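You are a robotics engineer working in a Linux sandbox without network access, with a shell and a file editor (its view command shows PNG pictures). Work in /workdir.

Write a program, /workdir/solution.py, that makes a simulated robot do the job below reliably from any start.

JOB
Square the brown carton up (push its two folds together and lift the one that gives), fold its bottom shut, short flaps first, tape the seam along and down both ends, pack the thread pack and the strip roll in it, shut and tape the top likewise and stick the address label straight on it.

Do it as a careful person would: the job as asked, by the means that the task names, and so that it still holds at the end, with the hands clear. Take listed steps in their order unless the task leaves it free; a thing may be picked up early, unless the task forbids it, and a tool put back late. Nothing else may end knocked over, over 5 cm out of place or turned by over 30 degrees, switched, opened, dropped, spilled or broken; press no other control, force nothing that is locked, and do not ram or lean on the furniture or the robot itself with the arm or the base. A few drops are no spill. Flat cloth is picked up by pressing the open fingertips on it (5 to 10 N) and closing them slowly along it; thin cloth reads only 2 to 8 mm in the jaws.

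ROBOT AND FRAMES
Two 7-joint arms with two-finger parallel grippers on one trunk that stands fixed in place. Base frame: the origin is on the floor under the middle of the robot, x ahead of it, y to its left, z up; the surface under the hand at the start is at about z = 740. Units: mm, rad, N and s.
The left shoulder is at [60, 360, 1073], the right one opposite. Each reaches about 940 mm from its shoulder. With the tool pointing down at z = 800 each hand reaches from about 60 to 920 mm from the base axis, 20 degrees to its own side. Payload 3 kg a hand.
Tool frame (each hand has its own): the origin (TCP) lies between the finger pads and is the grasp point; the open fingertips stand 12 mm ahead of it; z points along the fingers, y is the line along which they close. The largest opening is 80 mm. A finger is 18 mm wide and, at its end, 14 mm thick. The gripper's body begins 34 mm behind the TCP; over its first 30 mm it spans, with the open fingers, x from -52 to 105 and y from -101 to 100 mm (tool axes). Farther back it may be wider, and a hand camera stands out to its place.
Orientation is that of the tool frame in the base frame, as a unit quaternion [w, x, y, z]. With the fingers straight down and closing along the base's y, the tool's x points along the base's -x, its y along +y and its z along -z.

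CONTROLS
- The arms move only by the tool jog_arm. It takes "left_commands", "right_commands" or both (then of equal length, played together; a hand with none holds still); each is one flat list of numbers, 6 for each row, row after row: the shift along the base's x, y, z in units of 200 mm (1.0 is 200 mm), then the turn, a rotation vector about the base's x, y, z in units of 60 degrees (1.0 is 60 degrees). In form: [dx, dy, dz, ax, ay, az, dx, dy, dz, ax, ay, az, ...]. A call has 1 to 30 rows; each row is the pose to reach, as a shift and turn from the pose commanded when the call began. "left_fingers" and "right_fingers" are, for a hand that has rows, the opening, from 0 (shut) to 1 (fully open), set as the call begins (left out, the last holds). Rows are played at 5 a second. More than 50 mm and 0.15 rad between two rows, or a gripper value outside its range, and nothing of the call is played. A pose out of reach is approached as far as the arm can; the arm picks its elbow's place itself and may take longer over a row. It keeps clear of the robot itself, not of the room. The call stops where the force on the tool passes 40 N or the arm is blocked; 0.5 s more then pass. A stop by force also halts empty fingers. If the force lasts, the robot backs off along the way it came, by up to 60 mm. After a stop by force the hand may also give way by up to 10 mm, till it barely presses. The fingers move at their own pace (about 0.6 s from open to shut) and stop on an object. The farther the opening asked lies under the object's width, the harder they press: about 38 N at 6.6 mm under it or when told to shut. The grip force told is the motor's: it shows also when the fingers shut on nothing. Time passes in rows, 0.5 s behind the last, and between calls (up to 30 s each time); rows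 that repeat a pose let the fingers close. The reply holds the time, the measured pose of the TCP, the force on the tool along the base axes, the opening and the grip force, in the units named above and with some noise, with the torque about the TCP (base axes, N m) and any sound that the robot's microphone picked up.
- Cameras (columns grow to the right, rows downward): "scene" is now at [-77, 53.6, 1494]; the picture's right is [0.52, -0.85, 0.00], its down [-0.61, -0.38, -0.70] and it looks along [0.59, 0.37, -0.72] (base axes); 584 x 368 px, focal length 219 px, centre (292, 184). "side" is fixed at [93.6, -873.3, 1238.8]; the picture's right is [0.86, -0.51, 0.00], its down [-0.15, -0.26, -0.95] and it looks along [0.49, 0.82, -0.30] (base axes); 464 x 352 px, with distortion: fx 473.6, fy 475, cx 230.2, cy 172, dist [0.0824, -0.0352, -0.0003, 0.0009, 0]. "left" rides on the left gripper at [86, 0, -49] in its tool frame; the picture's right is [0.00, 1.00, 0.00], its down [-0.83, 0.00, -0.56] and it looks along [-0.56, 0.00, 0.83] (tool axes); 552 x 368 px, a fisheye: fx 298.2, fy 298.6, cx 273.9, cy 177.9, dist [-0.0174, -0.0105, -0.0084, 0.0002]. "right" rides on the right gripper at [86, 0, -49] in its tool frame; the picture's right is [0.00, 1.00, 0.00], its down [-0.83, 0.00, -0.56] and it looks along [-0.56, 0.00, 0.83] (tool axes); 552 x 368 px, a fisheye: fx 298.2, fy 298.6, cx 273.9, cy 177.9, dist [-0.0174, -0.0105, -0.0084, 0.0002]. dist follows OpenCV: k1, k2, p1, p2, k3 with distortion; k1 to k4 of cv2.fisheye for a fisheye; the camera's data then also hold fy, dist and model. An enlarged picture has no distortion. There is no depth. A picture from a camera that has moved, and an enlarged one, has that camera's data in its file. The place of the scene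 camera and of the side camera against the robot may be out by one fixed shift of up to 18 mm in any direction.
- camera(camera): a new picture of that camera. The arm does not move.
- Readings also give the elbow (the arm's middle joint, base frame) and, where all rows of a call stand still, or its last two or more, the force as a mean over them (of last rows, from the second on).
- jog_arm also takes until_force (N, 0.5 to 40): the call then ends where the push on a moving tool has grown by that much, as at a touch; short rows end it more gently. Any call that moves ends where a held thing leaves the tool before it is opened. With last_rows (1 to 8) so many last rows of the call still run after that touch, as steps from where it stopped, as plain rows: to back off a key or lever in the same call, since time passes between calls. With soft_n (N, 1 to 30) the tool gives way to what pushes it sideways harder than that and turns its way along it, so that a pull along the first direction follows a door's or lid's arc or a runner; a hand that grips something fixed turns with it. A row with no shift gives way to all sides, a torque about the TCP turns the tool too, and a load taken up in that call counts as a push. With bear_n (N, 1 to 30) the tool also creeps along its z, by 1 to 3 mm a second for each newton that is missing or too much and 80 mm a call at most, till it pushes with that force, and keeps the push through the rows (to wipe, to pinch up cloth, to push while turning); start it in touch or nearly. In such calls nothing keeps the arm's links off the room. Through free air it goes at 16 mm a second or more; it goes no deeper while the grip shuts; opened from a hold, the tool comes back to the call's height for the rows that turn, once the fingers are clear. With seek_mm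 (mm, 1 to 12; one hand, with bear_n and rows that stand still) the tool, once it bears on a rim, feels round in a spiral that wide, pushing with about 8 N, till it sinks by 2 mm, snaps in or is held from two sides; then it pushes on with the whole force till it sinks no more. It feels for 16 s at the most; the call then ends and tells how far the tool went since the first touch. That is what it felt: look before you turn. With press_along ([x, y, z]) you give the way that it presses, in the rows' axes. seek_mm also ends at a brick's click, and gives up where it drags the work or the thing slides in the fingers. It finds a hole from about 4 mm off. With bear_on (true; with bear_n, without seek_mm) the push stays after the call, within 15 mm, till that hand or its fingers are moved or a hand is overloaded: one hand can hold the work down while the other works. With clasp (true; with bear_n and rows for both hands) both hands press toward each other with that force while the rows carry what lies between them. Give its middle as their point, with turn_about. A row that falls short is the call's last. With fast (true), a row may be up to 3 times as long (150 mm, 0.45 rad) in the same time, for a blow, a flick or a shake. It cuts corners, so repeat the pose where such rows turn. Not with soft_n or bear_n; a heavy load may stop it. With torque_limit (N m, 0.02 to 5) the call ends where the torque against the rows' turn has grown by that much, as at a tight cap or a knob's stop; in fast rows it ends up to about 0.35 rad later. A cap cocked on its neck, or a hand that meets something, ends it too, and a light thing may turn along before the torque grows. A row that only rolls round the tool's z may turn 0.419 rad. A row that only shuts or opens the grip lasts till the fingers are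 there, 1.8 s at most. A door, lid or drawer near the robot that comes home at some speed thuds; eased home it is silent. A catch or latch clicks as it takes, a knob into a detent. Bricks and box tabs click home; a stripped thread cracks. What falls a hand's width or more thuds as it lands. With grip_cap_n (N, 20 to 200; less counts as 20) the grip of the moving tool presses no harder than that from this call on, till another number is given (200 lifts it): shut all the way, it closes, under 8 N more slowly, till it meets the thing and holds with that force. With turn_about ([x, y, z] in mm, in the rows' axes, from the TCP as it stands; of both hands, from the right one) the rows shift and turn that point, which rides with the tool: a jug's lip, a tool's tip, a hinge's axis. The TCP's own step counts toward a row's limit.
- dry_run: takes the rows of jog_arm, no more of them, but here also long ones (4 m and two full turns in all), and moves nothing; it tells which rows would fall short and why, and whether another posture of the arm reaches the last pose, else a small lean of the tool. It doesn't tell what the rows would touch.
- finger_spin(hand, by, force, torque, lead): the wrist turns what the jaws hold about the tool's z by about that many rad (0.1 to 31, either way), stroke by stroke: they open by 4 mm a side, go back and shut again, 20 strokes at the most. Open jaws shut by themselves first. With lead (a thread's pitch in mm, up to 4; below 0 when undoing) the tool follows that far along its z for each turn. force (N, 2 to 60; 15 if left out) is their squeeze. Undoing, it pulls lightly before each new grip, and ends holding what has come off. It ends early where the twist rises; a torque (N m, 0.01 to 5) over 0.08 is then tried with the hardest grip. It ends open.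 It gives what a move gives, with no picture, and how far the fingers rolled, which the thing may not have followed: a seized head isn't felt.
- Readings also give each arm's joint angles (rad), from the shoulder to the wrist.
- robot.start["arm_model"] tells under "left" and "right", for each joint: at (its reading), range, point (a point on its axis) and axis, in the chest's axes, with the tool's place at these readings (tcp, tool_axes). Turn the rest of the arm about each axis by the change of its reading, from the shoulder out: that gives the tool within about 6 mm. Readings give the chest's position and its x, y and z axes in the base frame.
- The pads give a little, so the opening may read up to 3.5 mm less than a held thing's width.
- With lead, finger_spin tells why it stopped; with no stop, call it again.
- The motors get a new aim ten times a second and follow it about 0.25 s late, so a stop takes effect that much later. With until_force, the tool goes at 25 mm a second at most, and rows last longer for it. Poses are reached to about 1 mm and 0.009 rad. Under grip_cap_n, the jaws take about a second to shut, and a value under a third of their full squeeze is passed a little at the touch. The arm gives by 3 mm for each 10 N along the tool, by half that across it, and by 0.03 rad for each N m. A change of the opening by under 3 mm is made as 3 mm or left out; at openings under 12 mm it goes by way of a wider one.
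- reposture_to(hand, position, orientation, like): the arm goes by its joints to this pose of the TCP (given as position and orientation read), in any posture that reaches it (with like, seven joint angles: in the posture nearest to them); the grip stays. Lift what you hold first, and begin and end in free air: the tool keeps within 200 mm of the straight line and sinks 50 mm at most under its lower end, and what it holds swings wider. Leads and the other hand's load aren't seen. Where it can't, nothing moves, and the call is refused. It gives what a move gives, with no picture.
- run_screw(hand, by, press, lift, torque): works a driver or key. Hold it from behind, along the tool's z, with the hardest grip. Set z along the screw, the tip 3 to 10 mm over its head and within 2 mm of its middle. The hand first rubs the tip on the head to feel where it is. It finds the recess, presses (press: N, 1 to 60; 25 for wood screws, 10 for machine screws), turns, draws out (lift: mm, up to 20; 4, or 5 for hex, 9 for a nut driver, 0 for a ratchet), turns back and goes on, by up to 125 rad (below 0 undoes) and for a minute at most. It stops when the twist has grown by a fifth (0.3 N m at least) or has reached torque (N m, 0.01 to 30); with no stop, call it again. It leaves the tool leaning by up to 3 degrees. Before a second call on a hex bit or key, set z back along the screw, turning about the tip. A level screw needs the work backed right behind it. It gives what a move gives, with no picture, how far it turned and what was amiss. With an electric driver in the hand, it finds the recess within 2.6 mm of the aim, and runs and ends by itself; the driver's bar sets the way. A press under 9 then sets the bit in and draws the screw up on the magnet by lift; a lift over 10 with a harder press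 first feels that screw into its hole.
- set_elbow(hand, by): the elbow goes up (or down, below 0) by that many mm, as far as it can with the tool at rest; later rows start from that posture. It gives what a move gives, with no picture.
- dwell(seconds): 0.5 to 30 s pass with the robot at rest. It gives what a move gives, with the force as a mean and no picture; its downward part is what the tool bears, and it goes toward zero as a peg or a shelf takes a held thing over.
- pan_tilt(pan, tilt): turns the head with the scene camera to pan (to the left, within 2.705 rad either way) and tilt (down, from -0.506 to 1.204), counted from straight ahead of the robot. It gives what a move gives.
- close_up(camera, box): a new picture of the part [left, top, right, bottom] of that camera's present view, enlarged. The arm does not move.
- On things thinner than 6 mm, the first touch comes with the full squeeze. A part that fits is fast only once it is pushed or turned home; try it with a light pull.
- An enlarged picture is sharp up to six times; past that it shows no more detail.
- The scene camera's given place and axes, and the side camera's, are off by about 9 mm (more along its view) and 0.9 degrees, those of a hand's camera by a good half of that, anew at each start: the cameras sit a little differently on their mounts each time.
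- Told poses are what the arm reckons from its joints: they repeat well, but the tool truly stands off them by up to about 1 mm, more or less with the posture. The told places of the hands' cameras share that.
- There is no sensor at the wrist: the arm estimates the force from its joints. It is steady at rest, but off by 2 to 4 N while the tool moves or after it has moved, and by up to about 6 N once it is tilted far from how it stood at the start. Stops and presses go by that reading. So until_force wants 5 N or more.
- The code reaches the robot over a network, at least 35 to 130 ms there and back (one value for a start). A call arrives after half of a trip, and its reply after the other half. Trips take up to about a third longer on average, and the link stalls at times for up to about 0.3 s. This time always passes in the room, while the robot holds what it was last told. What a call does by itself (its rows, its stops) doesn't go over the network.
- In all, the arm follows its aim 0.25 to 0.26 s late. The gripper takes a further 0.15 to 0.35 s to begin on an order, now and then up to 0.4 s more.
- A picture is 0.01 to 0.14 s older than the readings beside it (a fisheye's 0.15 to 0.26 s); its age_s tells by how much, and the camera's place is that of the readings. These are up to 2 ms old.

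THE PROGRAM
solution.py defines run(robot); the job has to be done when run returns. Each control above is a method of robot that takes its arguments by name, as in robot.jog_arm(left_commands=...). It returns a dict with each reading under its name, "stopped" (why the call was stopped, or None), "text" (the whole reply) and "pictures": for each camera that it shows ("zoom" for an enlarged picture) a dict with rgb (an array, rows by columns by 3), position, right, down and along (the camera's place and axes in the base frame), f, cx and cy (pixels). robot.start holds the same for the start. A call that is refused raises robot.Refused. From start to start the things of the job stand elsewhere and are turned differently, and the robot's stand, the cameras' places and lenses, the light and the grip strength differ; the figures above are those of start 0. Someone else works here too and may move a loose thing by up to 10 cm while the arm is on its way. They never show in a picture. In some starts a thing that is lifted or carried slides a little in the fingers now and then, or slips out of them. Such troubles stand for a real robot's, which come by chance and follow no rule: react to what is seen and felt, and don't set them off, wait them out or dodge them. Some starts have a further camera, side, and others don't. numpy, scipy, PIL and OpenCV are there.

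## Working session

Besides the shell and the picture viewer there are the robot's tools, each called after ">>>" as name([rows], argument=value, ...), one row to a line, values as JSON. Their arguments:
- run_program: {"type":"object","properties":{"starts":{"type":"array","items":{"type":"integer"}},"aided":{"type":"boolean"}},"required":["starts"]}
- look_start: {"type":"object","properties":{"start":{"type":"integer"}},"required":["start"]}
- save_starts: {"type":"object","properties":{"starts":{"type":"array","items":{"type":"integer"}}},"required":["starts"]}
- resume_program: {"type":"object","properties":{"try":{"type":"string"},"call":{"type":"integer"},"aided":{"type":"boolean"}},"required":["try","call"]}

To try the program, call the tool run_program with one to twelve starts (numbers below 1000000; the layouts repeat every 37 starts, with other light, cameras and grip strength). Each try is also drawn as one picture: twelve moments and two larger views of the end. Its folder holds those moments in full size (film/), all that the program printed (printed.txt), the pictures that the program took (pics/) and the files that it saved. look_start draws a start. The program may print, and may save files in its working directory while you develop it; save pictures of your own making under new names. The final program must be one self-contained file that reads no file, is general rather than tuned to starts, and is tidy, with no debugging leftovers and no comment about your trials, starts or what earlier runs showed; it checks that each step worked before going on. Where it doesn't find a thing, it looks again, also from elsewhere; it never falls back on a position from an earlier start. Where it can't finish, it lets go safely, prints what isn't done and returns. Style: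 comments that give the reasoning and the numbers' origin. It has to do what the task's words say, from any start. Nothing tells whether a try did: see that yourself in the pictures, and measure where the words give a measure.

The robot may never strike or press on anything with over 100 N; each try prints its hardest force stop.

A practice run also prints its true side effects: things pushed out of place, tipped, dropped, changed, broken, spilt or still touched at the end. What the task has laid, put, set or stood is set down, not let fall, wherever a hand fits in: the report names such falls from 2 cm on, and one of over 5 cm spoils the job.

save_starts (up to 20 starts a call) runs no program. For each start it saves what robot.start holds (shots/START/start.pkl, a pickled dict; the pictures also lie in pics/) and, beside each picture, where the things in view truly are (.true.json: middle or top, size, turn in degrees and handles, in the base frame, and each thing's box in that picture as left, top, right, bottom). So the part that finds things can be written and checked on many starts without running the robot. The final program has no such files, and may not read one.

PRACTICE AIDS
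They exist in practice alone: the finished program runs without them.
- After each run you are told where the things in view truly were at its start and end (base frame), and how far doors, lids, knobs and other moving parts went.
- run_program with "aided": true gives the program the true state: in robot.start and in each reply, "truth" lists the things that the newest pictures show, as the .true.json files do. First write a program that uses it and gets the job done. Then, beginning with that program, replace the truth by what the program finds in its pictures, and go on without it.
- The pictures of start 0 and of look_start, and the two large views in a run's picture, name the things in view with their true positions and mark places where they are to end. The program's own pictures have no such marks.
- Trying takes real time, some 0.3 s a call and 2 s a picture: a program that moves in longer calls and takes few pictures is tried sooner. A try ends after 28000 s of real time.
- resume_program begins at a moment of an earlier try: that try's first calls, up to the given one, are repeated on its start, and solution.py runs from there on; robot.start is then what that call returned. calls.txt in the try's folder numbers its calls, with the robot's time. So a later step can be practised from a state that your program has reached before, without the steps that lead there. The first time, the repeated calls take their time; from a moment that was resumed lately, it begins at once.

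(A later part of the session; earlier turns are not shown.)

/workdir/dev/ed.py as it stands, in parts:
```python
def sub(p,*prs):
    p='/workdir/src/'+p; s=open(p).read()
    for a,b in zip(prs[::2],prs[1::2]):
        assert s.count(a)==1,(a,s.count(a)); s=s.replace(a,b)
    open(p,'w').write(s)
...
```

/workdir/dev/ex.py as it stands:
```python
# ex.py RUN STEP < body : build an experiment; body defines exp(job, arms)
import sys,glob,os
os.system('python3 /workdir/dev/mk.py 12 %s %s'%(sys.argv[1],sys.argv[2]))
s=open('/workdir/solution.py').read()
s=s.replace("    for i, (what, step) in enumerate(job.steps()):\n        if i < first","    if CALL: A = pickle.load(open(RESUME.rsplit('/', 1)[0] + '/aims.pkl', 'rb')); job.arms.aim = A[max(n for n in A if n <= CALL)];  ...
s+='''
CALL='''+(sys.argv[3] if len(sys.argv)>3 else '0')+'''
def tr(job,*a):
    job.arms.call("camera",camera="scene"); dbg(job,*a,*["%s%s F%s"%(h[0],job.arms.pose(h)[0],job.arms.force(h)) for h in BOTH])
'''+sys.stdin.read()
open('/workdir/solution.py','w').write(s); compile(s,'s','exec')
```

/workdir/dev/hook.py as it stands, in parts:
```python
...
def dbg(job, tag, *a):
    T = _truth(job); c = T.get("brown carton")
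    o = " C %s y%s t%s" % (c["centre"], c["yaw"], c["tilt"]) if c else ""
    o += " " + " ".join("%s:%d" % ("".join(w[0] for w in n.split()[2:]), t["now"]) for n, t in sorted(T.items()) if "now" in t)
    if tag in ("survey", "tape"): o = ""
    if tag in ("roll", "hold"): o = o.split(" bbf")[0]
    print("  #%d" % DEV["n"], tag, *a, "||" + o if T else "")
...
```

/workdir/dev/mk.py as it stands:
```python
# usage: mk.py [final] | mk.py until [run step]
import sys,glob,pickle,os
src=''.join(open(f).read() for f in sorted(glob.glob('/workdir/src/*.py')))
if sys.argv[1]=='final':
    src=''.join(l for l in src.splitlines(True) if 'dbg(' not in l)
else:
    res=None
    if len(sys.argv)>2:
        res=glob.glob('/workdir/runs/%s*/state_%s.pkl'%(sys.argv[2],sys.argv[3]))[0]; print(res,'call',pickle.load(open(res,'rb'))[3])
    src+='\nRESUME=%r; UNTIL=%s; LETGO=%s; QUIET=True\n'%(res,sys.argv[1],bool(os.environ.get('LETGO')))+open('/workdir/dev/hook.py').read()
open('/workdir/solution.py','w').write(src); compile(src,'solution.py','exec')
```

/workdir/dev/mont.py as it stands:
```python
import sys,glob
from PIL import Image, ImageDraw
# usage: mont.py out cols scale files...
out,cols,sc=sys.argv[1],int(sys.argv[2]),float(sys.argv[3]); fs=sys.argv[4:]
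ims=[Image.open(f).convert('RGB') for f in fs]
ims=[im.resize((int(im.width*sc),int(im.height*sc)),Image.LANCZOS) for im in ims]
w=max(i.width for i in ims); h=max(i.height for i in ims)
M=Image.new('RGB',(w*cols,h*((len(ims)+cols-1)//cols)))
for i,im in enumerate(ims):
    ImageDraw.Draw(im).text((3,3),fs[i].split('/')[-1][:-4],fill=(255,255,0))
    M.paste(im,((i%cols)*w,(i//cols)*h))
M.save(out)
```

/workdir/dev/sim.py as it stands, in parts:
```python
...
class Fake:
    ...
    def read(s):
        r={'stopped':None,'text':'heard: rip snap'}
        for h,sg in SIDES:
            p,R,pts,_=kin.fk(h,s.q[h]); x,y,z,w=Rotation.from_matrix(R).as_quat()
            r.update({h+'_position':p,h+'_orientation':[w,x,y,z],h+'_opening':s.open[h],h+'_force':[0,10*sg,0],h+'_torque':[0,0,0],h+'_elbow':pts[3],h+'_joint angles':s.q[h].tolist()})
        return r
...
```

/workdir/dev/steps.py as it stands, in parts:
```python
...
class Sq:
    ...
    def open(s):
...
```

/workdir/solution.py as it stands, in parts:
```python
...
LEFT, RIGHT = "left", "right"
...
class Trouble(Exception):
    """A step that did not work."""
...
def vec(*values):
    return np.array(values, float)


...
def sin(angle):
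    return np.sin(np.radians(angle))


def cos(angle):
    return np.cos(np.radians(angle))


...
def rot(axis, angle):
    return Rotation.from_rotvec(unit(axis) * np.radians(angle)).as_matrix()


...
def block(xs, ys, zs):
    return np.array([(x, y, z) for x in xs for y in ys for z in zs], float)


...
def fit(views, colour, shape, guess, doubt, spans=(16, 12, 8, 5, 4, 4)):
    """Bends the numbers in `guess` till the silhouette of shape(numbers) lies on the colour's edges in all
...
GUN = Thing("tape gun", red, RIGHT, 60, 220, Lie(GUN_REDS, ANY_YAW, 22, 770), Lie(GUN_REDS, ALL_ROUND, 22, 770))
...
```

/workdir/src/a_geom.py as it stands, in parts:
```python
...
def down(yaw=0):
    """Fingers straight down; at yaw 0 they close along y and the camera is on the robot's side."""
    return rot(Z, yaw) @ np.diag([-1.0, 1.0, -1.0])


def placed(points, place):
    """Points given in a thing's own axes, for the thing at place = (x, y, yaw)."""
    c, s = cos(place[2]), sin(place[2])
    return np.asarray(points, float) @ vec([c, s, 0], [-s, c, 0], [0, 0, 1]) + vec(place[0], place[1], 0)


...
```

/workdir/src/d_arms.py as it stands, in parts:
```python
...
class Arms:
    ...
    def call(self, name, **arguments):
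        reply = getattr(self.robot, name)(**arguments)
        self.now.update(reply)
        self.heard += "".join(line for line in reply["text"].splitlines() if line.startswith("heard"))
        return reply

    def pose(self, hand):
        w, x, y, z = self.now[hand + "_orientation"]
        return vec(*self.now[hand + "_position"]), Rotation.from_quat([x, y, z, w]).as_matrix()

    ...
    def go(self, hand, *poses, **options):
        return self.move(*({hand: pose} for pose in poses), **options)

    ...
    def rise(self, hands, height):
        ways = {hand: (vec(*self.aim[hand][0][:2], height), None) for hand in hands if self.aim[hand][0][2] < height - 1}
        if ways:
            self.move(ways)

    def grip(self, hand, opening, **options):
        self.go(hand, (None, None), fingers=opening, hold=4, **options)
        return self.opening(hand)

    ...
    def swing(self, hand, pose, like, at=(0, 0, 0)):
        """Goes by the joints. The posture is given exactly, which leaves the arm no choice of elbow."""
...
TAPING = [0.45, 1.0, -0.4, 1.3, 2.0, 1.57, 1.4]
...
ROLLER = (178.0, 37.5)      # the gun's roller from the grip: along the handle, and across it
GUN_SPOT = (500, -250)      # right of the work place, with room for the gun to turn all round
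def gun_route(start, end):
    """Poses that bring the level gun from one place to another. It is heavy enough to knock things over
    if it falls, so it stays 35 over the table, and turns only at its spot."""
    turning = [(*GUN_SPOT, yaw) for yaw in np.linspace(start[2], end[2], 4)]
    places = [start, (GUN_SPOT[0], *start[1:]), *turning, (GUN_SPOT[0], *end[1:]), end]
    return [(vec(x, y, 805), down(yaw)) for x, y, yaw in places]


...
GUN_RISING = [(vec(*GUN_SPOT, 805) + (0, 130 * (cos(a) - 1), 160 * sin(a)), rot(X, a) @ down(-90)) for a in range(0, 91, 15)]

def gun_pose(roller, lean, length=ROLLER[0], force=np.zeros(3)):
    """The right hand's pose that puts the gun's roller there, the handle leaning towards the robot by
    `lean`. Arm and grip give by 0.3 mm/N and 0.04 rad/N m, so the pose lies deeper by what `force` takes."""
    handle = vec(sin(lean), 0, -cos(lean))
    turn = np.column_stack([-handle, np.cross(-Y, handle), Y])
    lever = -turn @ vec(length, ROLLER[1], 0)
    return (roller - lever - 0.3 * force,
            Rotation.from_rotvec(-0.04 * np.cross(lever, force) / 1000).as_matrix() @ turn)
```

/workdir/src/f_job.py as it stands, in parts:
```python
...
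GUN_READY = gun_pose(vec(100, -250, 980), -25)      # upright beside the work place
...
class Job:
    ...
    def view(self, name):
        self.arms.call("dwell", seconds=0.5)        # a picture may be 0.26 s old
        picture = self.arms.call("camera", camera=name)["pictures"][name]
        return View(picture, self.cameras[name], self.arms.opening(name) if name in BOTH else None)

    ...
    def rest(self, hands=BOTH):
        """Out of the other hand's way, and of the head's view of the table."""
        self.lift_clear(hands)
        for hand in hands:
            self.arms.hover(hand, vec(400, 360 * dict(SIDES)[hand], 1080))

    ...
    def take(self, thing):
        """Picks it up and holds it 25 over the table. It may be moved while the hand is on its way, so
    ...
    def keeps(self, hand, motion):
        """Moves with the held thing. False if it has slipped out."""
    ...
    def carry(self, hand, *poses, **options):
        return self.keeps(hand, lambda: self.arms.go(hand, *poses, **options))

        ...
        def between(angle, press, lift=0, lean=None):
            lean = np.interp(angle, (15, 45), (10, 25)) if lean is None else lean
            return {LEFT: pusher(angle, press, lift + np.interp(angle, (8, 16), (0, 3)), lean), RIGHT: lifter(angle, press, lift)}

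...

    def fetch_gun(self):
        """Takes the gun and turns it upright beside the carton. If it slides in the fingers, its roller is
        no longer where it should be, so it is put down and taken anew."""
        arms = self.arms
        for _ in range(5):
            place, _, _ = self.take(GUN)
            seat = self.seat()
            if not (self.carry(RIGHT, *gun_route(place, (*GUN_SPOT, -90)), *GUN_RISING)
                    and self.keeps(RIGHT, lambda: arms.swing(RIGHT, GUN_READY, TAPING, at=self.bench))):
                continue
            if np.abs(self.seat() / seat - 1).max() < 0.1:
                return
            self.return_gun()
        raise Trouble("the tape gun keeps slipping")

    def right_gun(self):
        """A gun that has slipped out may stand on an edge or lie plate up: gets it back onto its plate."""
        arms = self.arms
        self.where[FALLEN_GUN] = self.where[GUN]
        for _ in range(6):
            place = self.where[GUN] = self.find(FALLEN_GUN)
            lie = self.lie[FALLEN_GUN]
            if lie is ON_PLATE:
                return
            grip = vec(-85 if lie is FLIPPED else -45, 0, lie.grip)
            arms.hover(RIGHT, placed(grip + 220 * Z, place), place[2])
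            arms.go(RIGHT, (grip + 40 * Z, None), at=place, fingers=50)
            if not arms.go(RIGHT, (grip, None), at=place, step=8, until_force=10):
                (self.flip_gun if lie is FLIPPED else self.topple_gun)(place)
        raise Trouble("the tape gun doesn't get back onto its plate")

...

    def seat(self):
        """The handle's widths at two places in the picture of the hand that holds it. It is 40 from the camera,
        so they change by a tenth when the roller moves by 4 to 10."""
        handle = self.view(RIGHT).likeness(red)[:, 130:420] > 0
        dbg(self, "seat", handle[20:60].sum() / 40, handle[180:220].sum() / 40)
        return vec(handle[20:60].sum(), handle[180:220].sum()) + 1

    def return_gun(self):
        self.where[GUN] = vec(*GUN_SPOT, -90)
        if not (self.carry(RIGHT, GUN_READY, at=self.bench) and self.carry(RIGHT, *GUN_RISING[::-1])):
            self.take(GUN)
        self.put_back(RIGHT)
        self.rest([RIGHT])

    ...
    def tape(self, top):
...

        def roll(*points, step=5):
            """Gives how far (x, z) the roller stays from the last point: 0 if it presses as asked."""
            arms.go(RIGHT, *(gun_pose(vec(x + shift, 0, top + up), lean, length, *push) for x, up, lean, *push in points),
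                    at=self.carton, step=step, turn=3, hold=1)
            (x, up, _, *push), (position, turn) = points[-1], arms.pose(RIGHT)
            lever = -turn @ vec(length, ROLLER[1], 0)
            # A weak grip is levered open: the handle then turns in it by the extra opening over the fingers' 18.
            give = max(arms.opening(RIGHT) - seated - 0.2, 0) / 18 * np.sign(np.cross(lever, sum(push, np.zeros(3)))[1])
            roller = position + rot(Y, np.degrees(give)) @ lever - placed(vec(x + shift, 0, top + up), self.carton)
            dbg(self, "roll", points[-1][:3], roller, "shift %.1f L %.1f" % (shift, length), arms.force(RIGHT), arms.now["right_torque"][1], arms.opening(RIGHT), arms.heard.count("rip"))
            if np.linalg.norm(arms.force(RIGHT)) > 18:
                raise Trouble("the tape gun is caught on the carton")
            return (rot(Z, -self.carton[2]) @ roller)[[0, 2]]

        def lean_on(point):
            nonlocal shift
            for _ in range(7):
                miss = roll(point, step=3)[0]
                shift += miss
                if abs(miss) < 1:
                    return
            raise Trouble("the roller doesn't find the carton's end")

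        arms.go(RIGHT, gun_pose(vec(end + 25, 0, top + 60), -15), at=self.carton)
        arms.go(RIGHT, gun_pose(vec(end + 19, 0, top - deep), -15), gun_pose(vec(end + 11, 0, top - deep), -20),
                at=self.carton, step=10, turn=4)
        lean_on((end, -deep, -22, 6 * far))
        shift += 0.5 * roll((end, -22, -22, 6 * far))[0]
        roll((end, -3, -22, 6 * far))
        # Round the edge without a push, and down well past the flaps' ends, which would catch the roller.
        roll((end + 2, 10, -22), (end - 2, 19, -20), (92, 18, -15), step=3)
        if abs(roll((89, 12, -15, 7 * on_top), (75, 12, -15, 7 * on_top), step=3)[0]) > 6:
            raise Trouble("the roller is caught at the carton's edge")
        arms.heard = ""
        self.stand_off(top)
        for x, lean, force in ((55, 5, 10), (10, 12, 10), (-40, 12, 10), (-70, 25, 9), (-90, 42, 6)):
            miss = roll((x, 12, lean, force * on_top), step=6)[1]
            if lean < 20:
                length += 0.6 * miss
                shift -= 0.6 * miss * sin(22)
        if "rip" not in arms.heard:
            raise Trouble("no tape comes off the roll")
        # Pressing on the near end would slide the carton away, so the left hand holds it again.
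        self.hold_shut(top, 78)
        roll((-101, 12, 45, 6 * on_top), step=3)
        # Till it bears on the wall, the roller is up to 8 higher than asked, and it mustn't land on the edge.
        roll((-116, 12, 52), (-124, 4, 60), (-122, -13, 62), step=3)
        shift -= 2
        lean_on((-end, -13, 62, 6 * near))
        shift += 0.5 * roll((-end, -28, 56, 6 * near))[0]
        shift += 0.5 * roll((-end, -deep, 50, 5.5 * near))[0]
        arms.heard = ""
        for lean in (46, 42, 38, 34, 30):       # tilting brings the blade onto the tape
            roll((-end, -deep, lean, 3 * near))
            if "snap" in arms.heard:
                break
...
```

```bash
cd /workdir; cp -r src /tmp/src_bak_1; cat > /tmp/e.py <<'E'
exec(open('dev/ed.py').read())
between('f_job.py','    def fetch_gun(self):','    def right_gun(self):','''    def fetch_gun(self):
        """Takes the gun and turns it upright beside the carton. If it has slid far in the fingers, it is
        put down and taken anew."""
        arms = self.arms
        for _ in range(5):
            place, _, _ = self.take(GUN)
            if not (self.carry(RIGHT, *gun_route(place, (*GUN_SPOT, -90)), *GUN_RISING)
                    and self.keeps(RIGHT, lambda: arms.swing(RIGHT, GUN_READY, TAPING, at=self.bench))):
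                continue
            swivel, sunk = self.seat()
            if abs(swivel) < 11 and abs(sunk) < 12:
                return
            self.return_gun()
        raise Trouble("the tape gun keeps slipping")

''')
between('f_job.py','    def seat(self):','    def return_gun(self):','''    def seat(self):
        """By how much the gun has swivelled between the pads and slid towards the fingertips, from its
        handle's edges in the hand's picture. The handle's corners are round, so it looks square."""
        position, turn = self.arms.pose(RIGHT)
        handle = block((-17, 114), (-11, 11), (-11, 11))
        numbers, share = fit([self.view(RIGHT)], red,
                         lambda n: [position + (handle @ rot(Z, -n[2]) @ rot(Y, -n[0]) + (0, n[3], n[1])) @ turn.T],
                         np.zeros(4), (10, 10, 5, 5), (40, 24, 12, 6, 4, 4))
        dbg(self, "seat", numbers, "%.2f" % share)
        return numbers[:2]

''')
sub('f_job.py','''        def roll(*points, step=5):
            """Gives how far (x, z) the roller stays from the last point: 0 if it presses as asked."""
            arms.go(RIGHT, *(gun_pose(vec(x + shift, 0, top + up), lean, length, *push) for x, up, lean, *push in points),
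                    at=self.carton, step=step, turn=3, hold=1)
            (x, up, _, *push), (position, turn) = points[-1], arms.pose(RIGHT)
            lever = -turn @ vec(length, ROLLER[1], 0)
''','''        def roll(*points, step=5, turn=3):
            """Gives how far (x, z) the roller stays from the last point: 0 if it presses as asked."""
            arms.go(RIGHT, *(gun_pose(vec(x + shift, 0, top + up), lean, length, seat, *push) for x, up, lean, *push in points),
                    at=self.carton, step=step, turn=turn, hold=1)
            (x, up, _, *push), (position, axes) = points[-1], arms.pose(RIGHT)
            lever = axes @ roller_in_hand(length, seat)
''','''        arms.go(RIGHT, gun_pose(vec(end + 25, 0, top + 60), -15), at=self.carton)
        arms.go(RIGHT, gun_pose(vec(end + 19, 0, top - deep), -15), gun_pose(vec(end + 11, 0, top - deep), -20),
                at=self.carton, step=10, turn=4)
        lean_on((end, -deep, -22, 6 * far))
        shift += 0.5 * roll((end, -22, -22, 6 * far))[0]
        roll((end, -3, -22, 6 * far))
''','''        arms.heard = ""
        for attempt in range(3):
            seat = self.seat() + (OFFSET, 0)
            roll((end + 21, 60, -15), step=40, turn=8)
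            roll((end + 15, -deep, -15), (end + 7, -deep, -20), step=10, turn=4)
            lean_on((end, -deep, -22, (6 + attempt) * far))
            shift += 0.5 * roll((end, -22, -22, 6 * far))[0]
            roll((end, -3, -22, 6 * far))
            if "rip" in arms.heard:
                break
            roll((end + 15, -3, -15), (end + 21, 60, -15), step=10)
            shift += 2
        else:
            raise Trouble("the tape doesn't stick to the carton's end")
''')
between('d_arms.py','def gun_pose(','@@END@@','') if False else None
s=open('src/d_arms.py').read()
s=s[:s.index('def gun_pose(')]+'''def roller_in_hand(length, seat):
    return rot(Y, seat[0]) @ -vec(length, ROLLER[1], 0) + seat[1] * Z


def gun_pose(roller, lean, length=ROLLER[0], seat=(0, 0), force=np.zeros(3)):
    """The right hand's pose that puts the gun's roller there, level, the handle leaning towards the robot by
    `lean`. Arm and grip give by 0.3 mm/N and 0.04 rad/N m, so the pose lies deeper by what `force` takes."""
    handle = vec(sin(lean), 0, -cos(lean))
    turn = np.column_stack([-handle, np.cross(-Y, handle), Y]) @ rot(Y, -seat[0])
    lever = turn @ roller_in_hand(length, seat)
    return (roller - lever - 0.3 * force,
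            Rotation.from_rotvec(-0.04 * np.cross(lever, force) / 1000).as_matrix() @ turn)

'''
open('src/d_arms.py','w').write(s)
E
python3 /tmp/e.py; cat dev/ed.py; sed -i 's/^RESUME=%r; UNTIL=%s; LETGO=%s; QUIET=True/&/' dev/mk.py; sed -i 's/QUIET=True/QUIET=False; OFFSET=%s/; s/bool(os.environ.get(.LETGO.)))/bool(os.environ.get("LETGO")),os.environ.get("OFF",0))/' dev/mk.py; python3 dev/mk.py 11 090_start20 11; grep -n "^RESUME" solution.py
```

```text
def sub(p,*prs):
    p='/workdir/src/'+p; s=open(p).read()
    for a,b in zip(prs[::2],prs[1::2]):
        assert s.count(a)==1,(a,s.count(a)); s=s.replace(a,b)
    open(p,'w').write(s)
def between(p,a,b,new):
    p='/workdir/src/'+p; s=open(p).read(); assert s.count(a)==1,(a,s.count(a)); i=s.index(a); j=s.index(b,i+1) if b else len(s)
    open(p,'w').write(s[:i]+new+s[j:])
/workdir/runs/090_start20/state_11.pkl call 527
1607:RESUME='/workdir/runs/090_start20/state_11.pkl'; UNTIL=11; LETGO=False; QUIET=False; OFFSET=0
```

>>> resume_program(try="090_start20", call=527, aided=true)

```text
start 20: the program ran to its end; ended at 1151 s after 82 calls; force stops 0; side effects: none; picture: runs/091_start20/film.png
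truly, at the start (base frame, mm): thread pack middle [565.0, 357.0, 765.0], turned 48.0 degrees; brown carton inside top [450.0, 108.0, 813.0], turned -171.0 degrees; strip roll middle [445.0, 277.0, 765.0], turned 7.0 degrees; address label middle [735.0, 292.0, 815.0], turned -100.0 degrees; brown carton left top flap middle [498.0, -3.0, 748.0], turned to 0.0 degrees (shut 90.0, open 0.0); brown carton front top flap middle [469.0, -12.0, 742.0], turned to 0.0 degrees (shut 90.0, open 0.0); brown carton left wall middle [486.0, 73.0, 748.0], turned to 2.0 degrees (shut 90.0, open 0.0); brown carton back top flap middle [331.0, -34.0, 751.0], turned to 0.0 degrees (shut 90.0, open 0.0); brown carton right top flap middle [301.0, -35.0, 744.0], turned to -0.0 degrees (shut 90.0, open 0.0); brown carton back wall middle [318.0, 46.0, 751.0], turned to 178.0 degrees (shut 90.0, open 0.0); brown carton left bottom flap middle [473.0, 150.0, 748.0], turned to 0.0 degrees (shut 90.0, open 0.0); brown carton front bottom flap middle [443.0, 149.0, 742.0], turned to 0.0 degrees (shut 90.0, open 0.0); red tape gun middle [573.0, -272.0, 769.0], turned 26.0 degrees; brown carton right wall middle [288.0, 41.0, 744.0], turned to 2.0 degrees (shut 90.0, open 0.0); brown carton back bottom flap middle [305.0, 126.0, 751.0], turned to 0.0 degrees (shut 90.0, open 0.0); label feeder middle [760.0, 288.0, 777.0], turned -100.0 degrees
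truly, at the end (base frame, mm): brown carton middle [443.0, 133.0, 787.0], turned 1.0 degrees; thread pack middle [483.0, 73.0, 772.0], turned 1.0 degrees; brown carton inside top [444.0, 61.0, 748.0], turned 1.0 degrees; strip roll middle [398.0, 51.0, 773.0], turned -142.0 degrees; address label middle [735.0, 292.0, 815.0], turned -100.0 degrees; brown carton back top flap middle [445.0, 25.0, 833.0], turned to 90.3 degrees (shut 90.0, open 0.0); brown carton front top flap middle [443.0, 97.0, 833.0], turned to 90.3 degrees (shut 90.0, open 0.0); brown carton back wall middle [445.0, -11.0, 787.0], turned to 90.1 degrees (shut 90.0, open 0.0); brown carton left top flap middle [378.0, 60.0, 829.0], turned to 90.0 degrees (shut 90.0, open 0.0); brown carton right top flap middle [510.0, 62.0, 829.0], turned to 90.0 degrees (shut 90.0, open 0.0); brown carton left wall middle [342.0, 59.0, 787.0], turned to 89.9 degrees (shut 90.0, open 0.0); brown carton right wall middle [546.0, 62.0, 787.0], turned to 89.9 degrees (shut 90.0, open 0.0); brown carton back bottom flap middle [445.0, 25.0, 742.0], turned to 90.0 degrees (shut 90.0, open 0.0); brown carton left bottom flap middle [378.0, 60.0, 745.0], turned to 89.7 degrees (shut 90.0, open 0.0); red tape gun middle [573.0, -268.0, 769.0], turned 26.0 degrees; label feeder middle [760.0, 288.0, 777.0], turned -100.0 degrees
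truly, parts that move: brown carton left top flap turns from 90 (shut) to 0 (open) degrees: 0 at the start, 0 to 107.7 on the way, 90 at the end; brown carton front top flap turns from 90 (shut) to 0 (open) degrees: 0 at the start, -98 to 90.3 on the way, 90.3 at the end; brown carton left wall turns from 90 (shut) to 0 (open) degrees: 2 at the start, 2 to 134.5 on the way, 89.9 at the end; brown carton back top flap turns from 90 (shut) to 0 (open) degrees: 0 at the start, -97.4 to 90.3 on the way, 90.3 at the end; brown carton right top flap turns from 90 (shut) to 0 (open) degrees: -0 at the start, -0.1 to 114.4 on the way, 90 at the end; brown carton back wall turns from 90 (shut) to 0 (open) degrees: 178 at the start, 45.5 to 178 on the way, 90.1 at the end; brown carton left bottom flap turns from 90 (shut) to 0 (open) degrees: 0 at the start, 0 to 171.6 on the way, 89.7 at the end; brown carton front bottom flap turns from 90 (shut) to 0 (open) degrees: 0 at the start, 0 to 90.5 on the way, 90 at the end
.0, -42, -22) [-2.9 -0.   2.8] shift 4.0 L 178.0 [ 1.   0.2 -2.2] -0.41 22.1 1 ||
  #554 roll (112.0, -42, -22) [-1.5 -0.7  2. ] shift 1.1 L 178.0 [ 2.8  0.3 -2.8] -0.61 22.1 1 ||
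  #555 roll (112.0, -42, -22) [-0.9 -0.9  1.3] shift -0.4 L 178.0 [ 3.  -0.5 -3. ] -0.66 22.4 1 ||
  #556 roll (112.0, -22, -22) [-0.5 -1.   1.2] shift -1.4 L 178.0 [ 2.5  0.3 -4. ] -0.76 22.4 2 ||
  #557 roll (112.0, -3, -22) [-1.5 -0.8  1. ] shift -1.6 L 178.0 [ 3.2 -0.2 -3.4] -0.84 22.4 3 ||
  #558 roll (92, 18, -15) [-1.  -0.5  0.8] shift -1.6 L 178.0 [-0.3 -1.3 -4.2] -0.01 22.1 3 ||
  #559 roll (75, 12, -15) [1.9 0.1 1.5] shift -1.6 L 178.0 [ 1.5 -1.   4.3] 0.35 22.1 4 ||
  #563 roll (55, 12, 5) [ 0.6 -0.1 -0.5] shift -1.6 L 178.0 [ 0.3 -0.8  3.6] -0.02 22.1 1 ||
  #564 roll (10, 12, 12) [ 0.1  0.2 -0.8] shift -1.5 L 177.7 [ 1.4 -0.1  4.5] -0.1 22.1 3 ||
  #565 roll (-40, 12, 12) [ 0.8  0.5 -0.1] shift -1.3 L 177.2 [ 0.6 -0.9  5.9] -0.18 22.1 5 ||
  #566 roll (-70, 12, 25) [-2.1  0.6 -1.4] shift -1.3 L 177.1 [ 0.5 -1.   2.8] -0.31 22.1 7 ||
  #567 roll (-90, 12, 42) [-2.6  0.1 -2.9] shift -1.3 L 177.1 [-0.1 -1.3  3.8] -0.13 21.8 8 ||
  #570 hold [-2.2  3.1 12.4] ||
  #571 roll (-101, 12, 45) [-4.8 -0.9 -5.3] shift -1.3 L 177.1 [-1.  -0.1 -2.5] 0.16 22.1 8 ||
  #573 roll (-122, -13, 62) [-1.1 -1.4 -0.3] shift -1.3 L 177.1 [-0.7 -0.1 -2.2] 0.24 22.1 8 ||
  #574 roll (-112.0, -13, 62) [ 1.3 -0.4  1.6] shift -3.3 L 177.1 [-7.9  0.6 -2.4] 0.79 22.1 9 ||
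  #575 roll (-112.0, -13, 62) [ 0.6 -0.3  1.3] shift -2.0 L 177.1 [-7.4  0.3 -2.8] 0.82 22.4 9 ||
  #576 roll (-112.0, -28, 56) [-1.  -1.2 -1.1] shift -1.4 L 177.1 [-6.4 -0.1 -2.8] 0.79 22.7 10 ||
  #577 roll (-112.0, -42, 50) [-0.2  0.8 -0.7] shift -1.9 L 177.1 [-5.3 -0.9 -3.2] 0.64 22.7 11 ||
  #578 roll (-112.0, -42, 46) [ 0.3 -0.  -0.4] shift -2.0 L 177.1 [-1.9 -0.1 -2.9] 0.31 22.7 0 ||
  #579 jog_arm heard: snap
  #579 roll (-112.0, -42, 42) [-0.4  0.  -0.4] shift -2.0 L 177.1 [-2.2  0.4 -3.2] 0.34 22.7 0 ||
  #580 roll (-137.0, -42, 42) [-0.8 -0.3 -0.5] shift -2.0 L 177.1 [-0.2 -0.3 -2.7] 0.16 22.7 0 ||
  #603 measure [442.1  61.7   1. ] share 0.88 || C [443.0, 133.0, 787.0] y1.0 t90 bbf:90 btf:90 bw:90 fbf:90 ftf:90 lbf:89 ltf:90 lw:89 rtf:90 rw:89
  #606 tape [[19 18 20 16 19 18 17 18 19 20 19 19 20 18 19 17 19 18 20 20]] ||
  #606 tape [[17 17 17 16 15 16 16 17 16 14 14]] ||
  #608 tape [[18 18 18 18 18 17 17 17 18 17 18 17 16 18 18 18 18 19 19 21]] ||
  #608 tape [[16 15 17 17 17 17 17 17 16 16 16]] ||
 END @ 609 ey 360
```

```bash
cd /workdir; grep -E "seat|FAILED" runs/091_start20/printed.txt | cut -c1-100; sed -i 's/QUIET=False/QUIET=True/' dev/mk.py; python3 dev/mk.py 5 090_start14 5
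```

```text
  #545 seat [0.3 1.2 0.9 1.3] 1.00 || btf:48 bw:90 fbf:90 ftf:48 lbf:89 ltf:86 lw:89 rtf:86 rw:89
  #550 seat [-0.   1.1  0.5  1.2] 1.00 || bbf:90 btf:90 bw:90 fbf:90 ftf:90 lbf:89 ltf:90 lw:89 rtf:
/workdir/runs/090_start14/state_5.pkl call 286
```

>>> resume_program(try="090_start14", call=286, aided=true)

```text
start 14: the program ran to its end; ended at 713 s after 101 calls; force stops 0; side effects: none; picture: runs/092_start14/film.png
truly, at the start (base frame, mm): brown carton middle [636.0, 53.0, 742.0], turned -67.0 degrees; thread pack middle [633.0, 261.0, 765.0], turned 146.0 degrees; brown carton inside top [600.0, 37.0, 813.0], turned -67.0 degrees; strip roll middle [536.0, 391.0, 765.0], turned -3.0 degrees; address label middle [789.0, 267.0, 815.0], turned -63.0 degrees; brown carton back bottom flap middle [615.0, -108.0, 751.0], turned to 0.0 degrees (shut 90.0, open 0.0); brown carton right bottom flap middle [630.0, -134.0, 744.0], turned to -0.0 degrees (shut 90.0, open 0.0); brown carton back wall middle [690.0, -76.0, 751.0], turned to 178.0 degrees (shut 90.0, open 0.0); brown carton front bottom flap middle [561.0, 21.0, 742.0], turned to 0.0 degrees (shut 90.0, open 0.0); brown carton left bottom flap middle [553.0, 51.0, 748.0], turned to 0.0 degrees (shut 90.0, open 0.0); brown carton right wall middle [702.0, -104.0, 744.0], turned to 2.0 degrees (shut 90.0, open 0.0); brown carton left wall middle [625.0, 80.0, 748.0], turned to 2.0 degrees (shut 90.0, open 0.0); brown carton back top flap middle [765.0, -45.0, 751.0], turned to 0.0 degrees (shut 90.0, open 0.0); brown carton right top flap middle [773.0, -74.0, 744.0], turned to -0.0 degrees (shut 90.0, open 0.0); brown carton left top flap middle [696.0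, 110.0, 748.0], turned to 0.0 degrees (shut 90.0, open 0.0); brown carton front top flap middle [711.0, 84.0, 742.0], turned to 0.0 degrees (shut 90.0, open 0.0)
truly, at the end (base frame, mm): brown carton middle [452.0, 132.0, 856.0], turned -180.0 degrees; thread pack middle [656.0, 373.0, 765.0], turned 180.0 degrees; brown carton inside top [452.0, 60.0, 896.0], turned -180.0 degrees; strip roll middle [535.0, 405.0, 765.0], turned 11.0 degrees; address label middle [789.0, 267.0, 815.0], turned -63.0 degrees; brown carton front bottom flap middle [452.0, 96.0, 902.0], turned to 90.6 degrees (shut 90.0, open 0.0); brown carton back bottom flap middle [449.0, 24.0, 902.0], turned to 90.5 degrees (shut 90.0, open 0.0); brown carton back wall middle [449.0, -12.0, 856.0], turned to 91.6 degrees (shut 90.0, open 0.0); brown carton right bottom flap middle [384.0, 59.0, 896.0], turned to 92.9 degrees (shut 90.0, open 0.0); brown carton left bottom flap middle [517.0, 61.0, 894.0], turned to 96.3 degrees (shut 90.0, open 0.0); brown carton right wall middle [348.0, 60.0, 856.0], turned to 88.4 degrees (shut 90.0, open 0.0); brown carton left wall middle [552.0, 60.0, 856.0], turned to 88.4 degrees (shut 90.0, open 0.0); brown carton front top flap middle [452.0, 132.0, 775.0], turned to 0.2 degrees (shut 90.0, open 0.0); brown carton back top flap middle [449.0, -11.0, 775.0], turned to 0.5 degrees (shut 90.0, open 0.0); brown carton right top flap middle [348.0, 60.0, 779.0], turned to -0.0 degrees (shut 90.0, open 0.0); brown carton left top flap middle [552.0, 60.0, 779.0], turned to 0.1 degrees (shut 90.0, open 0.0)
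truly, parts that move: brown carton back bottom flap turns from 90 (shut) to 0 (open) degrees: 0 at the start, 0 to 90.5 on the way, 90.5 at the end; brown carton right bottom flap turns from 90 (shut) to 0 (open) degrees: -0 at the start, -0.1 to 160.3 on the way, 92.9 at the end; brown carton back wall turns from 90 (shut) to 0 (open) degrees: 178 at the start, 45.8 to 178 on the way, 91.6 at the end; brown carton front bottom flap turns from 90 (shut) to 0 (open) degrees: 0 at the start, 0 to 90.6 on the way, 90.6 at the end; brown carton left bottom flap turns from 90 (shut) to 0 (open) degrees: 0 at the start, 0 to 171.3 on the way, 96.3 at the end; brown carton right wall turns from 90 (shut) to 0 (open) degrees: 2 at the start, 2 to 134.2 on the way, 88.4 at the end; brown carton left wall turns from 90 (shut) to 0 (open) degrees: 2 at the start, 2 to 134.2 on the way, 88.4 at the end; brown carton back top flap turns from 90 (shut) to 0 (open) degrees: 0 at the start, -0.1 to 0.9 on the way, 0.5 at the end
                                                                                                                                                                                                                                                                                                                                                                                                                                                                                                                                                                                                                                                                                                                                                                                                                                                                                                                                                                                                                                                                                                                                                                                                                                                                                                                                                                                                                         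                                                                                                                                                                                                                                                                                                                                                                                                                                                                                                                                                                                                                                                                                                                                                                                                                                                                                                                                                                                                                                                                                                                                                          END @ 387 ey 360
```

```bash
cd /workdir; grep -E "seat|FAILED|roll \(|tape|SLIP" runs/092_start14/printed.txt | cut -c1-125
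```

```text
STEP 5 tape the bottom @ 286 t=527 ey 0
  #292 spot tape gun [ 687.  -424.5   15.1] lie0 tilt0 share 0.96 err [0.6 1.  1.1]
  #296 spot tape gun [ 687.4 -425.6   14.7] lie0 tilt0 share 0.96 err [ 1.1 -0.2  0.7]
  #304 seat [ 8.7  7.5 -0.1 -1.2] 0.77 || C [452.0, 133.0, 856.0] y-180.0 t90 bbf:49 bw:91 fbf:49 ftf:0 lbf:96 ltf:0 lw:88 rb
  #309 seat [ 8.6  7.5 -0.3 -1.6] 0.75 || C [452.0, 132.0, 856.0] y-180.0 t90 bbf:90 btf:0 bw:91 fbf:90 ftf:0 lbf:96 lw:88 rb
  #310 roll (133.0, 60, -15) [-1.2  1.2 -0.1] shift 4.0 L 178.0 [-1.  -5.3 -4.6] -0.22 22.1 0 || C [452.0, 132.0, 856.0] y-18
  #311 roll (119.0, -42, -20) [-0.2  0.2 -0.1] shift 4.0 L 178.0 [-1.5 -5.5 -5.6] -0.2 22.1 0 || C [452.0, 132.0, 856.0] y-18
  #312 roll (112.0, -42, -22) [-4.  -0.5  3.1] shift 4.0 L 178.0 [ 1.8 -6.5 -4.3] -0.55 22.1 0 || C [452.0, 132.0, 856.0] y-1
  #313 roll (112.0, -42, -22) [-3.3 -0.1  2.4] shift 0.0 L 178.0 [ 3.2 -6.4 -5.2] -0.76 22.3 1 || C [452.0, 132.0, 856.0] y-1
  #314 roll (112.0, -42, -22) [0.8 0.3 0.4] shift -3.3 L 178.0 [ 3.5 -6.3 -4.8] -0.8 22.7 1 || C [452.0, 132.0, 856.0] y-180.
  #315 roll (112.0, -22, -22) [-0.7 -0.7 -0.5] shift -2.5 L 178.0 [ 1.3 -5.9 -6.2] -0.68 22.7 1 || C [452.0, 132.0, 856.0] y-
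  #316 roll (112.0, -3, -22) [-0.4 -0.3 -0.9] shift -2.9 L 178.0 [ 1.8 -5.9 -5.5] -0.76 22.7 1 || C [452.0, 132.0, 856.0] y-1
  #317 roll (92, 18, -15) [-1.1  0.   0.7] shift -2.9 L 178.0 [-1.7 -4.4 -4.9] -0.2 22.1 1 || C [452.0, 132.0, 856.0] y-180.0
  #318 roll (75, 12, -15) [0.3 1.3 1.8] shift -2.9 L 178.0 [ 0.1 -5.1  2.2] 0.24 22.5 2 || C [452.0, 132.0, 856.0] y-180.0 t9
  #322 roll (55, 12, 5) [-5.7 -0.3  1.6] shift -2.9 L 178.0 [ 0.1 -3.3  3.6] 0.0 22.9 2 || C [452.0, 132.0, 856.0] y-180.0 t9
  #323 roll (10, 12, 12) [ 0.   0.4 -0.2] shift -3.2 L 179.0 [ 0.2 -5.   1.7] -0.2 22.1 3 || C [452.0, 132.0, 856.0] y-180.0 
  #324 roll (-40, 12, 12) [-0.   0.9 -0.2] shift -3.2 L 178.9 [ 0.9 -5.1  2.7] -0.27 22.1 5 || C [452.0, 132.0, 856.0] y-180.
  #325 roll (-70, 12, 25) [-1.3 -0.  -1.1] shift -3.1 L 178.7 [ 0.9 -3.8  1.3] -0.44 22.1 7 || C [452.0, 132.0, 856.0] y-180.
  #326 roll (-90, 12, 42) [-3.1 -1.  -2.8] shift -3.1 L 178.7 [-0.6 -4.5 -2.6] -0.21 22.1 8 || C [452.0, 132.0, 856.0] y-180.
  #330 roll (-101, 12, 45) [-4.3 -0.6 -4. ] shift -3.1 L 178.7 [ 0.8 -4.3 -1.5] -0.07 22.1 8 || C [452.0, 131.0, 856.0] y-180
  #332 roll (-122, -13, 62) [-0.5 -0.1 -0. ] shift -3.1 L 178.7 [-0.2 -4.2 -5. ] 0.15 22.1 8 || C [452.0, 132.0, 857.0] y-180
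  #333 roll (-112.0, -13, 62) [ 1.  -0.4  0.7] shift -5.1 L 178.7 [-3.9 -4.8 -4.9] 0.53 22.5 8 || C [453.0, 132.0, 857.0] y-1
  #334 roll (-112.0, -13, 62) [ 0.3  0.1 -0.5] shift -4.1 L 178.7 [-3.2 -4.6 -5.3] 0.5 22.7 8 || C [453.0, 132.0, 857.0] y-18
  #335 roll (-112.0, -28, 56) [-1.7 -0.4 -3.4] shift -3.8 L 178.7 [-3.2 -4.8 -5.2] 0.5 23.1 8 || C [453.0, 132.0, 857.0] y-18
  #336 roll (-112.0, -42, 50) [-0.4  0.6 -2. ] shift -4.7 L 178.7 [-2.1 -4.2 -5. ] 0.23 23.1 8 || C [452.0, 132.0, 857.0] y-1
  #337 roll (-112.0, -42, 46) [-3.6 -0.5 -2.8] shift -4.9 L 178.7 [-1.  -5.3 -4.8] 0.07 23.1 0 || C [452.0, 132.0, 857.0] y-1
  #338 roll (-112.0, -42, 42) [-2.9  0.7 -2.5] shift -4.9 L 178.7 [-1.7 -5.4 -5.2] 0.08 23.1 0 || C [452.0, 132.0, 857.0] y-1
  #339 roll (-112.0, -42, 38) [-3.3  0.  -1.4] shift -4.9 L 178.7 [-3.3 -4.6 -4.2] 0.18 23.1 0 || C [452.0, 132.0, 857.0] y-1
  #340 roll (-137.0, -42, 38) [ 0.3 -0.5  0.4] shift -4.9 L 178.7 [-0.8 -4.6 -5. ] 0.07 23.1 0 || C [452.0, 132.0, 857.0] y-1
  #350 SLIP right [ 500.4 -249.8  804.4] [ 0. -0. -1.] after 111.7 s
  #355 spot fallen tape gun [ 488.4 -261.8  -50. ] lie0 tilt0 share 0.75 err [ 1.9 -2.7  2. ]
  #359 spot tape gun [ 486.7 -259.3  -51.8] lie0 tilt0 share 0.94 err [ 0.3 -0.2  0.2]
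  #363 spot tape gun [ 486.3 -260.3  -51.3] lie0 tilt0 share 0.95 err [-0.2 -1.1  0.7]
  #384 tape [[16 15 13 13 12 11 11 10 10 11 10  9 11 12 12 14 14 15 16 18]] ||
  #384 tape [[ 6  1  0  0  0  1  1  0  0 -1  1]] ||
  #386 tape [[17 18 18 17 18 18 18 18 18 17 17 17 18 17 17 18 19 18 19 18]] ||
  #386 tape [[3 1 1 1 2 3 3 3 2 1 2]] ||
    ("tape the bottom", lambda: self.seal(ON_FLAPS)),
    raise Trouble("the tape doesn't hold the flaps")
<run_path>.Trouble: the tape doesn't hold the flaps
FAILED tape the bottom the tape doesn't hold the flaps @ 387
```

```bash
cd /workdir; for d in runs/*_start14; do echo $d $(grep -cE "FAILED" $d/printed.txt) $(grep -E " seat " $d/printed.txt | cut -c1-34 | tr -s ' ' | tr '\n' ';') $(grep -E "^STEP" $d/printed.txt | cut -d' ' -f2 | tr '\n' ','); done; ls runs/092_start14/pics | tail -4; python3 dev/mont.py dev/m.png 2 1.3 $(ls runs/092_start14/pics/*.png | tail -2)
```

```text
runs/076_start14 0 0,
runs/077_start14 1 0,1,2,3,4,5,
runs/078_start14 0 #271 seat 206.275 151.225 || C [;
runs/080_start14 1 #221 seat 205.0 148.75 || C [451; #242 seat 204.75 149.525 || C [4; #246 seat 209.7 151.475 || C [45; #275 seat 205.075 147.95 || C [4; #280 seat 171.225 118.525 || C [; #302 seat 207.55 153.45 || C [45; #307 seat 180.775 125.15 || C [4; #329 seat 163.575 123.85 || C [4; #334 seat 149.325 105.675 || C [; #356 seat 206.05 151.1 || C [451; #361 seat 184.8 128.125 || C [45; #387 seat 163.625 123.475 || C [; #392 seat 175.175 121.35 || C [4; #417 seat 209.675 157.175 || C [; 0,
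runs/081_start14 0
runs/082_start14 0
runs/083_start14 0
runs/084_start14 0
runs/090_start14 1 #301 seat 164.7 124.325 || C [45; #306 seat 173.9 121.025 || C [45; 0,1,2,3,4,5,
runs/092_start14 1 #304 seat [ 8.7 7.5 -0.1 -1.2] ; #309 seat [ 8.6 7.5 -0.3 -1.6] ; 5,
435_left.json
435_left.png
437_right.json
437_right.png
```

View /workdir/dev/m.png

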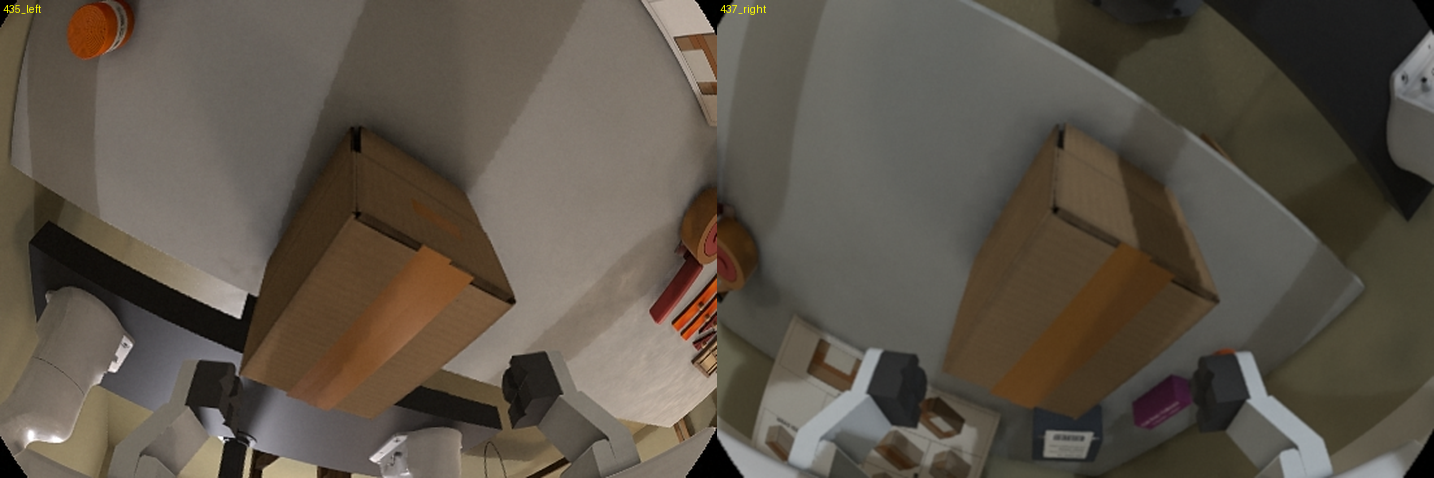

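```bash
cd /workdir; python3 - <<'E'
import json,glob
G={}
for d in sorted(glob.glob('runs/*')):
    try:
        m=max((max(j['r'].get('right_grip_force',0),0) for j in map(json.loads,open(d+'/log.jsonl'))),default=0)
    except Exception: continue
    s=int(d.split('start')[1]); G[s]=max(G.get(s,0),m)
print(sorted((round(v),k) for k,v in G.items() if v>5))
for l in open('runs/090_start14/log.jsonl'):
    j=json.loads(l)
    if 297<=j['n']<=304: print(j['n'],j['name'],j['r'].get('right_force'),j['r'].get('right_torque'),j['r'].get('right_opening'),j['r'].get('right_grip_force'))
E
python3 dev/ex.py 090_start14 5 <<'E'
def exp(job, arms):
    job.rest()
    for off, pitch in ((0,0),(6,0),(0,25),(6,25)):
        print("TRY",off,pitch)
        job.grip_on=lambda thing,place:((*placed(off*X,place)[:2],place[2]),True)
        carry=job.carry
        if pitch: job.carry=lambda *a,**k: True
        place,position,yaw=job.take(GUN); job.carry=carry
        def P(p,y,a,lift): return placed(vec(170*(1-cos(a)),0,770+lift+170*sin(a)),(p[0],p[1],y)), rot(Z,y)@rot(Y,a)@down()
        if pitch: job.carry(RIGHT,*(P(position,yaw,a,2) for a in np.linspace(0,pitch,4)),step=15,turn=4)
        job.seat()
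        route=[P(p,y,pitch,35) for p,y in [(position,yaw),((500,position[1]),yaw),*[((500,-250),y) for y in np.linspace(yaw,-90,4)]]]
        job.carry(RIGHT,*route[:3]); job.seat()
        arms.call("dwell",seconds=5); job.seat()
        job.carry(RIGHT,*route[3:]); job.seat()
        job.carry(RIGHT,*GUN_RISING[2 if pitch else 0:]); job.seat()
        job.carry(RIGHT,*GUN_RISING[::-1][:5 if pitch else 7],*route[::-1]); job.seat()
        if RIGHT not in job.held: continue
        if pitch: job.carry(RIGHT,*(P(position,yaw,a,2) for a in np.linspace(pitch,0,4)),step=15,turn=4)
        else: job.carry(RIGHT,P(position,yaw,0,4),step=10)
        del job.held[RIGHT]; arms.grip(RIGHT,40); arms.rise([RIGHT],860); job.where[GUN]=place
    print(" "*3000)
E
```

```text
[(22, 14), (25, 18), (27, 20), (33, 2), (35, 32), (38, 0), (38, 5), (39, 21), (40, 13), (41, 6), (41, 25), (43, 26), (44, 15), (44, 27), (44, 29), (45, 22)]
297 jog_arm [0.8, -0.1, 0.1] [-0.02, 0.1, 0.12] 39.9 0.0
298 jog_arm [-0.1, -0.4, 0.2] [0.09, 0.0, 0.12] 22.1 21.0
299 jog_arm [0.3, -0.7, -4.5] [-0.15, 0.19, -0.09] 22.1 20.8
300 dwell [-0.1, -0.8, -4.2] [-0.14, 0.14, -0.03] 22.1 22.3
301 camera None None None None
302 jog_arm [-0.7, -0.6, -1.4] [-0.05, 0.03, -0.05] 22.1 20.6
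303 jog_arm [-0.4, -4.4, -5.0] [0.27, 0.02, 0.13] 22.1 21.1
304 reposture_to [-0.4, -5.2, -4.8] [0.14, -0.15, 0.11] 22.1 21.9
/workdir/runs/090_start14/state_5.pkl call 286
```

>>> resume_program(try="090_start14", call=286, aided=true)

```text
start 14: the program ran to its end; ended at 749 s after 133 calls; force stops 0; side effects: none; picture: runs/093_start14/film.png
truly, at the start (base frame, mm): brown carton middle [636.0, 53.0, 742.0], turned -67.0 degrees; thread pack middle [633.0, 261.0, 765.0], turned 146.0 degrees; brown carton inside top [600.0, 37.0, 813.0], turned -67.0 degrees; strip roll middle [536.0, 391.0, 765.0], turned -3.0 degrees; address label middle [789.0, 267.0, 815.0], turned -63.0 degrees; brown carton back bottom flap middle [615.0, -108.0, 751.0], turned to 0.0 degrees (shut 90.0, open 0.0); brown carton right bottom flap middle [630.0, -134.0, 744.0], turned to -0.0 degrees (shut 90.0, open 0.0); brown carton back wall middle [690.0, -76.0, 751.0], turned to 178.0 degrees (shut 90.0, open 0.0); brown carton front bottom flap middle [561.0, 21.0, 742.0], turned to 0.0 degrees (shut 90.0, open 0.0); brown carton left bottom flap middle [553.0, 51.0, 748.0], turned to 0.0 degrees (shut 90.0, open 0.0); brown carton right wall middle [702.0, -104.0, 744.0], turned to 2.0 degrees (shut 90.0, open 0.0); brown carton left wall middle [625.0, 80.0, 748.0], turned to 2.0 degrees (shut 90.0, open 0.0); brown carton back top flap middle [765.0, -45.0, 751.0], turned to 0.0 degrees (shut 90.0, open 0.0); brown carton right top flap middle [773.0, -74.0, 744.0], turned to -0.0 degrees (shut 90.0, open 0.0); brown carton left top flap middle [696.0, 110.0, 748.0], turned to 0.0 degrees (shut 90.0, open 0.0); brown carton front top flap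 middle [711.0, 84.0, 742.0], turned to 0.0 degrees (shut 90.0, open 0.0)
truly, at the end (base frame, mm): brown carton middle [452.0, 133.0, 856.0], turned -180.0 degrees; thread pack middle [656.0, 373.0, 765.0], turned 180.0 degrees; brown carton inside top [452.0, 61.0, 896.0], turned -180.0 degrees; strip roll middle [535.0, 405.0, 765.0], turned 11.0 degrees; address label middle [789.0, 267.0, 815.0], turned -63.0 degrees; red tape gun middle [724.0, -395.0, 769.0], turned 17.0 degrees; orange border strip middle [662.0, -610.0, 751.0], turned -91.0 degrees; black corner square middle [802.0, -610.0, 751.0], turned -93.0 degrees; orange border strip middle [660.0, -693.0, 751.0], turned -89.0 degrees; brown carton front bottom flap middle [452.0, 105.0, 925.0], turned to 49.8 degrees (shut 90.0, open 0.0); black corner square middle [800.0, -693.0, 751.0], turned -86.0 degrees; brown carton right bottom flap middle [384.0, 60.0, 898.0], turned to 90.0 degrees (shut 90.0, open 0.0); brown carton left bottom flap middle [517.0, 62.0, 894.0], turned to 96.4 degrees (shut 90.0, open 0.0); red triangle patch middle [656.0, -787.0, 751.0], turned 90.0 degrees; brown carton right wall middle [348.0, 60.0, 856.0], turned to 88.5 degrees (shut 90.0, open 0.0); brown carton back bottom flap middle [449.0, 16.0, 925.0], turned to 49.8 degrees (shut 90.0, open 0.0)
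truly, parts that move: brown carton back bottom flap turns from 90 (shut) to 0 (open) degrees: 0 at the start, 0 to 49.8 on the way, 49.8 at the end; brown carton right bottom flap turns from 90 (shut) to 0 (open) degrees: -0 at the start, -0 to 90 on the way, 90 at the end; brown carton back wall turns from 90 (shut) to 0 (open) degrees: 178 at the start, 91.5 to 178 on the way, 91.5 at the end; brown carton front bottom flap turns from 90 (shut) to 0 (open) degrees: 0 at the start, 0 to 49.8 on the way, 49.8 at the end; brown carton left bottom flap turns from 90 (shut) to 0 (open) degrees: 0 at the start, 0 to 96.4 on the way, 96.4 at the end; brown carton right wall turns from 90 (shut) to 0 (open) degrees: 2 at the start, 2 to 88.5 on the way, 88.5 at the end; brown carton left wall turns from 90 (shut) to 0 (open) degrees: 2 at the start, 2 to 88.5 on the way, 88.5 at the end; brown carton back top flap turns from 90 (shut) to 0 (open) degrees: 0 at the start, -0.1 to 0 on the way, -0.1 at the end
```

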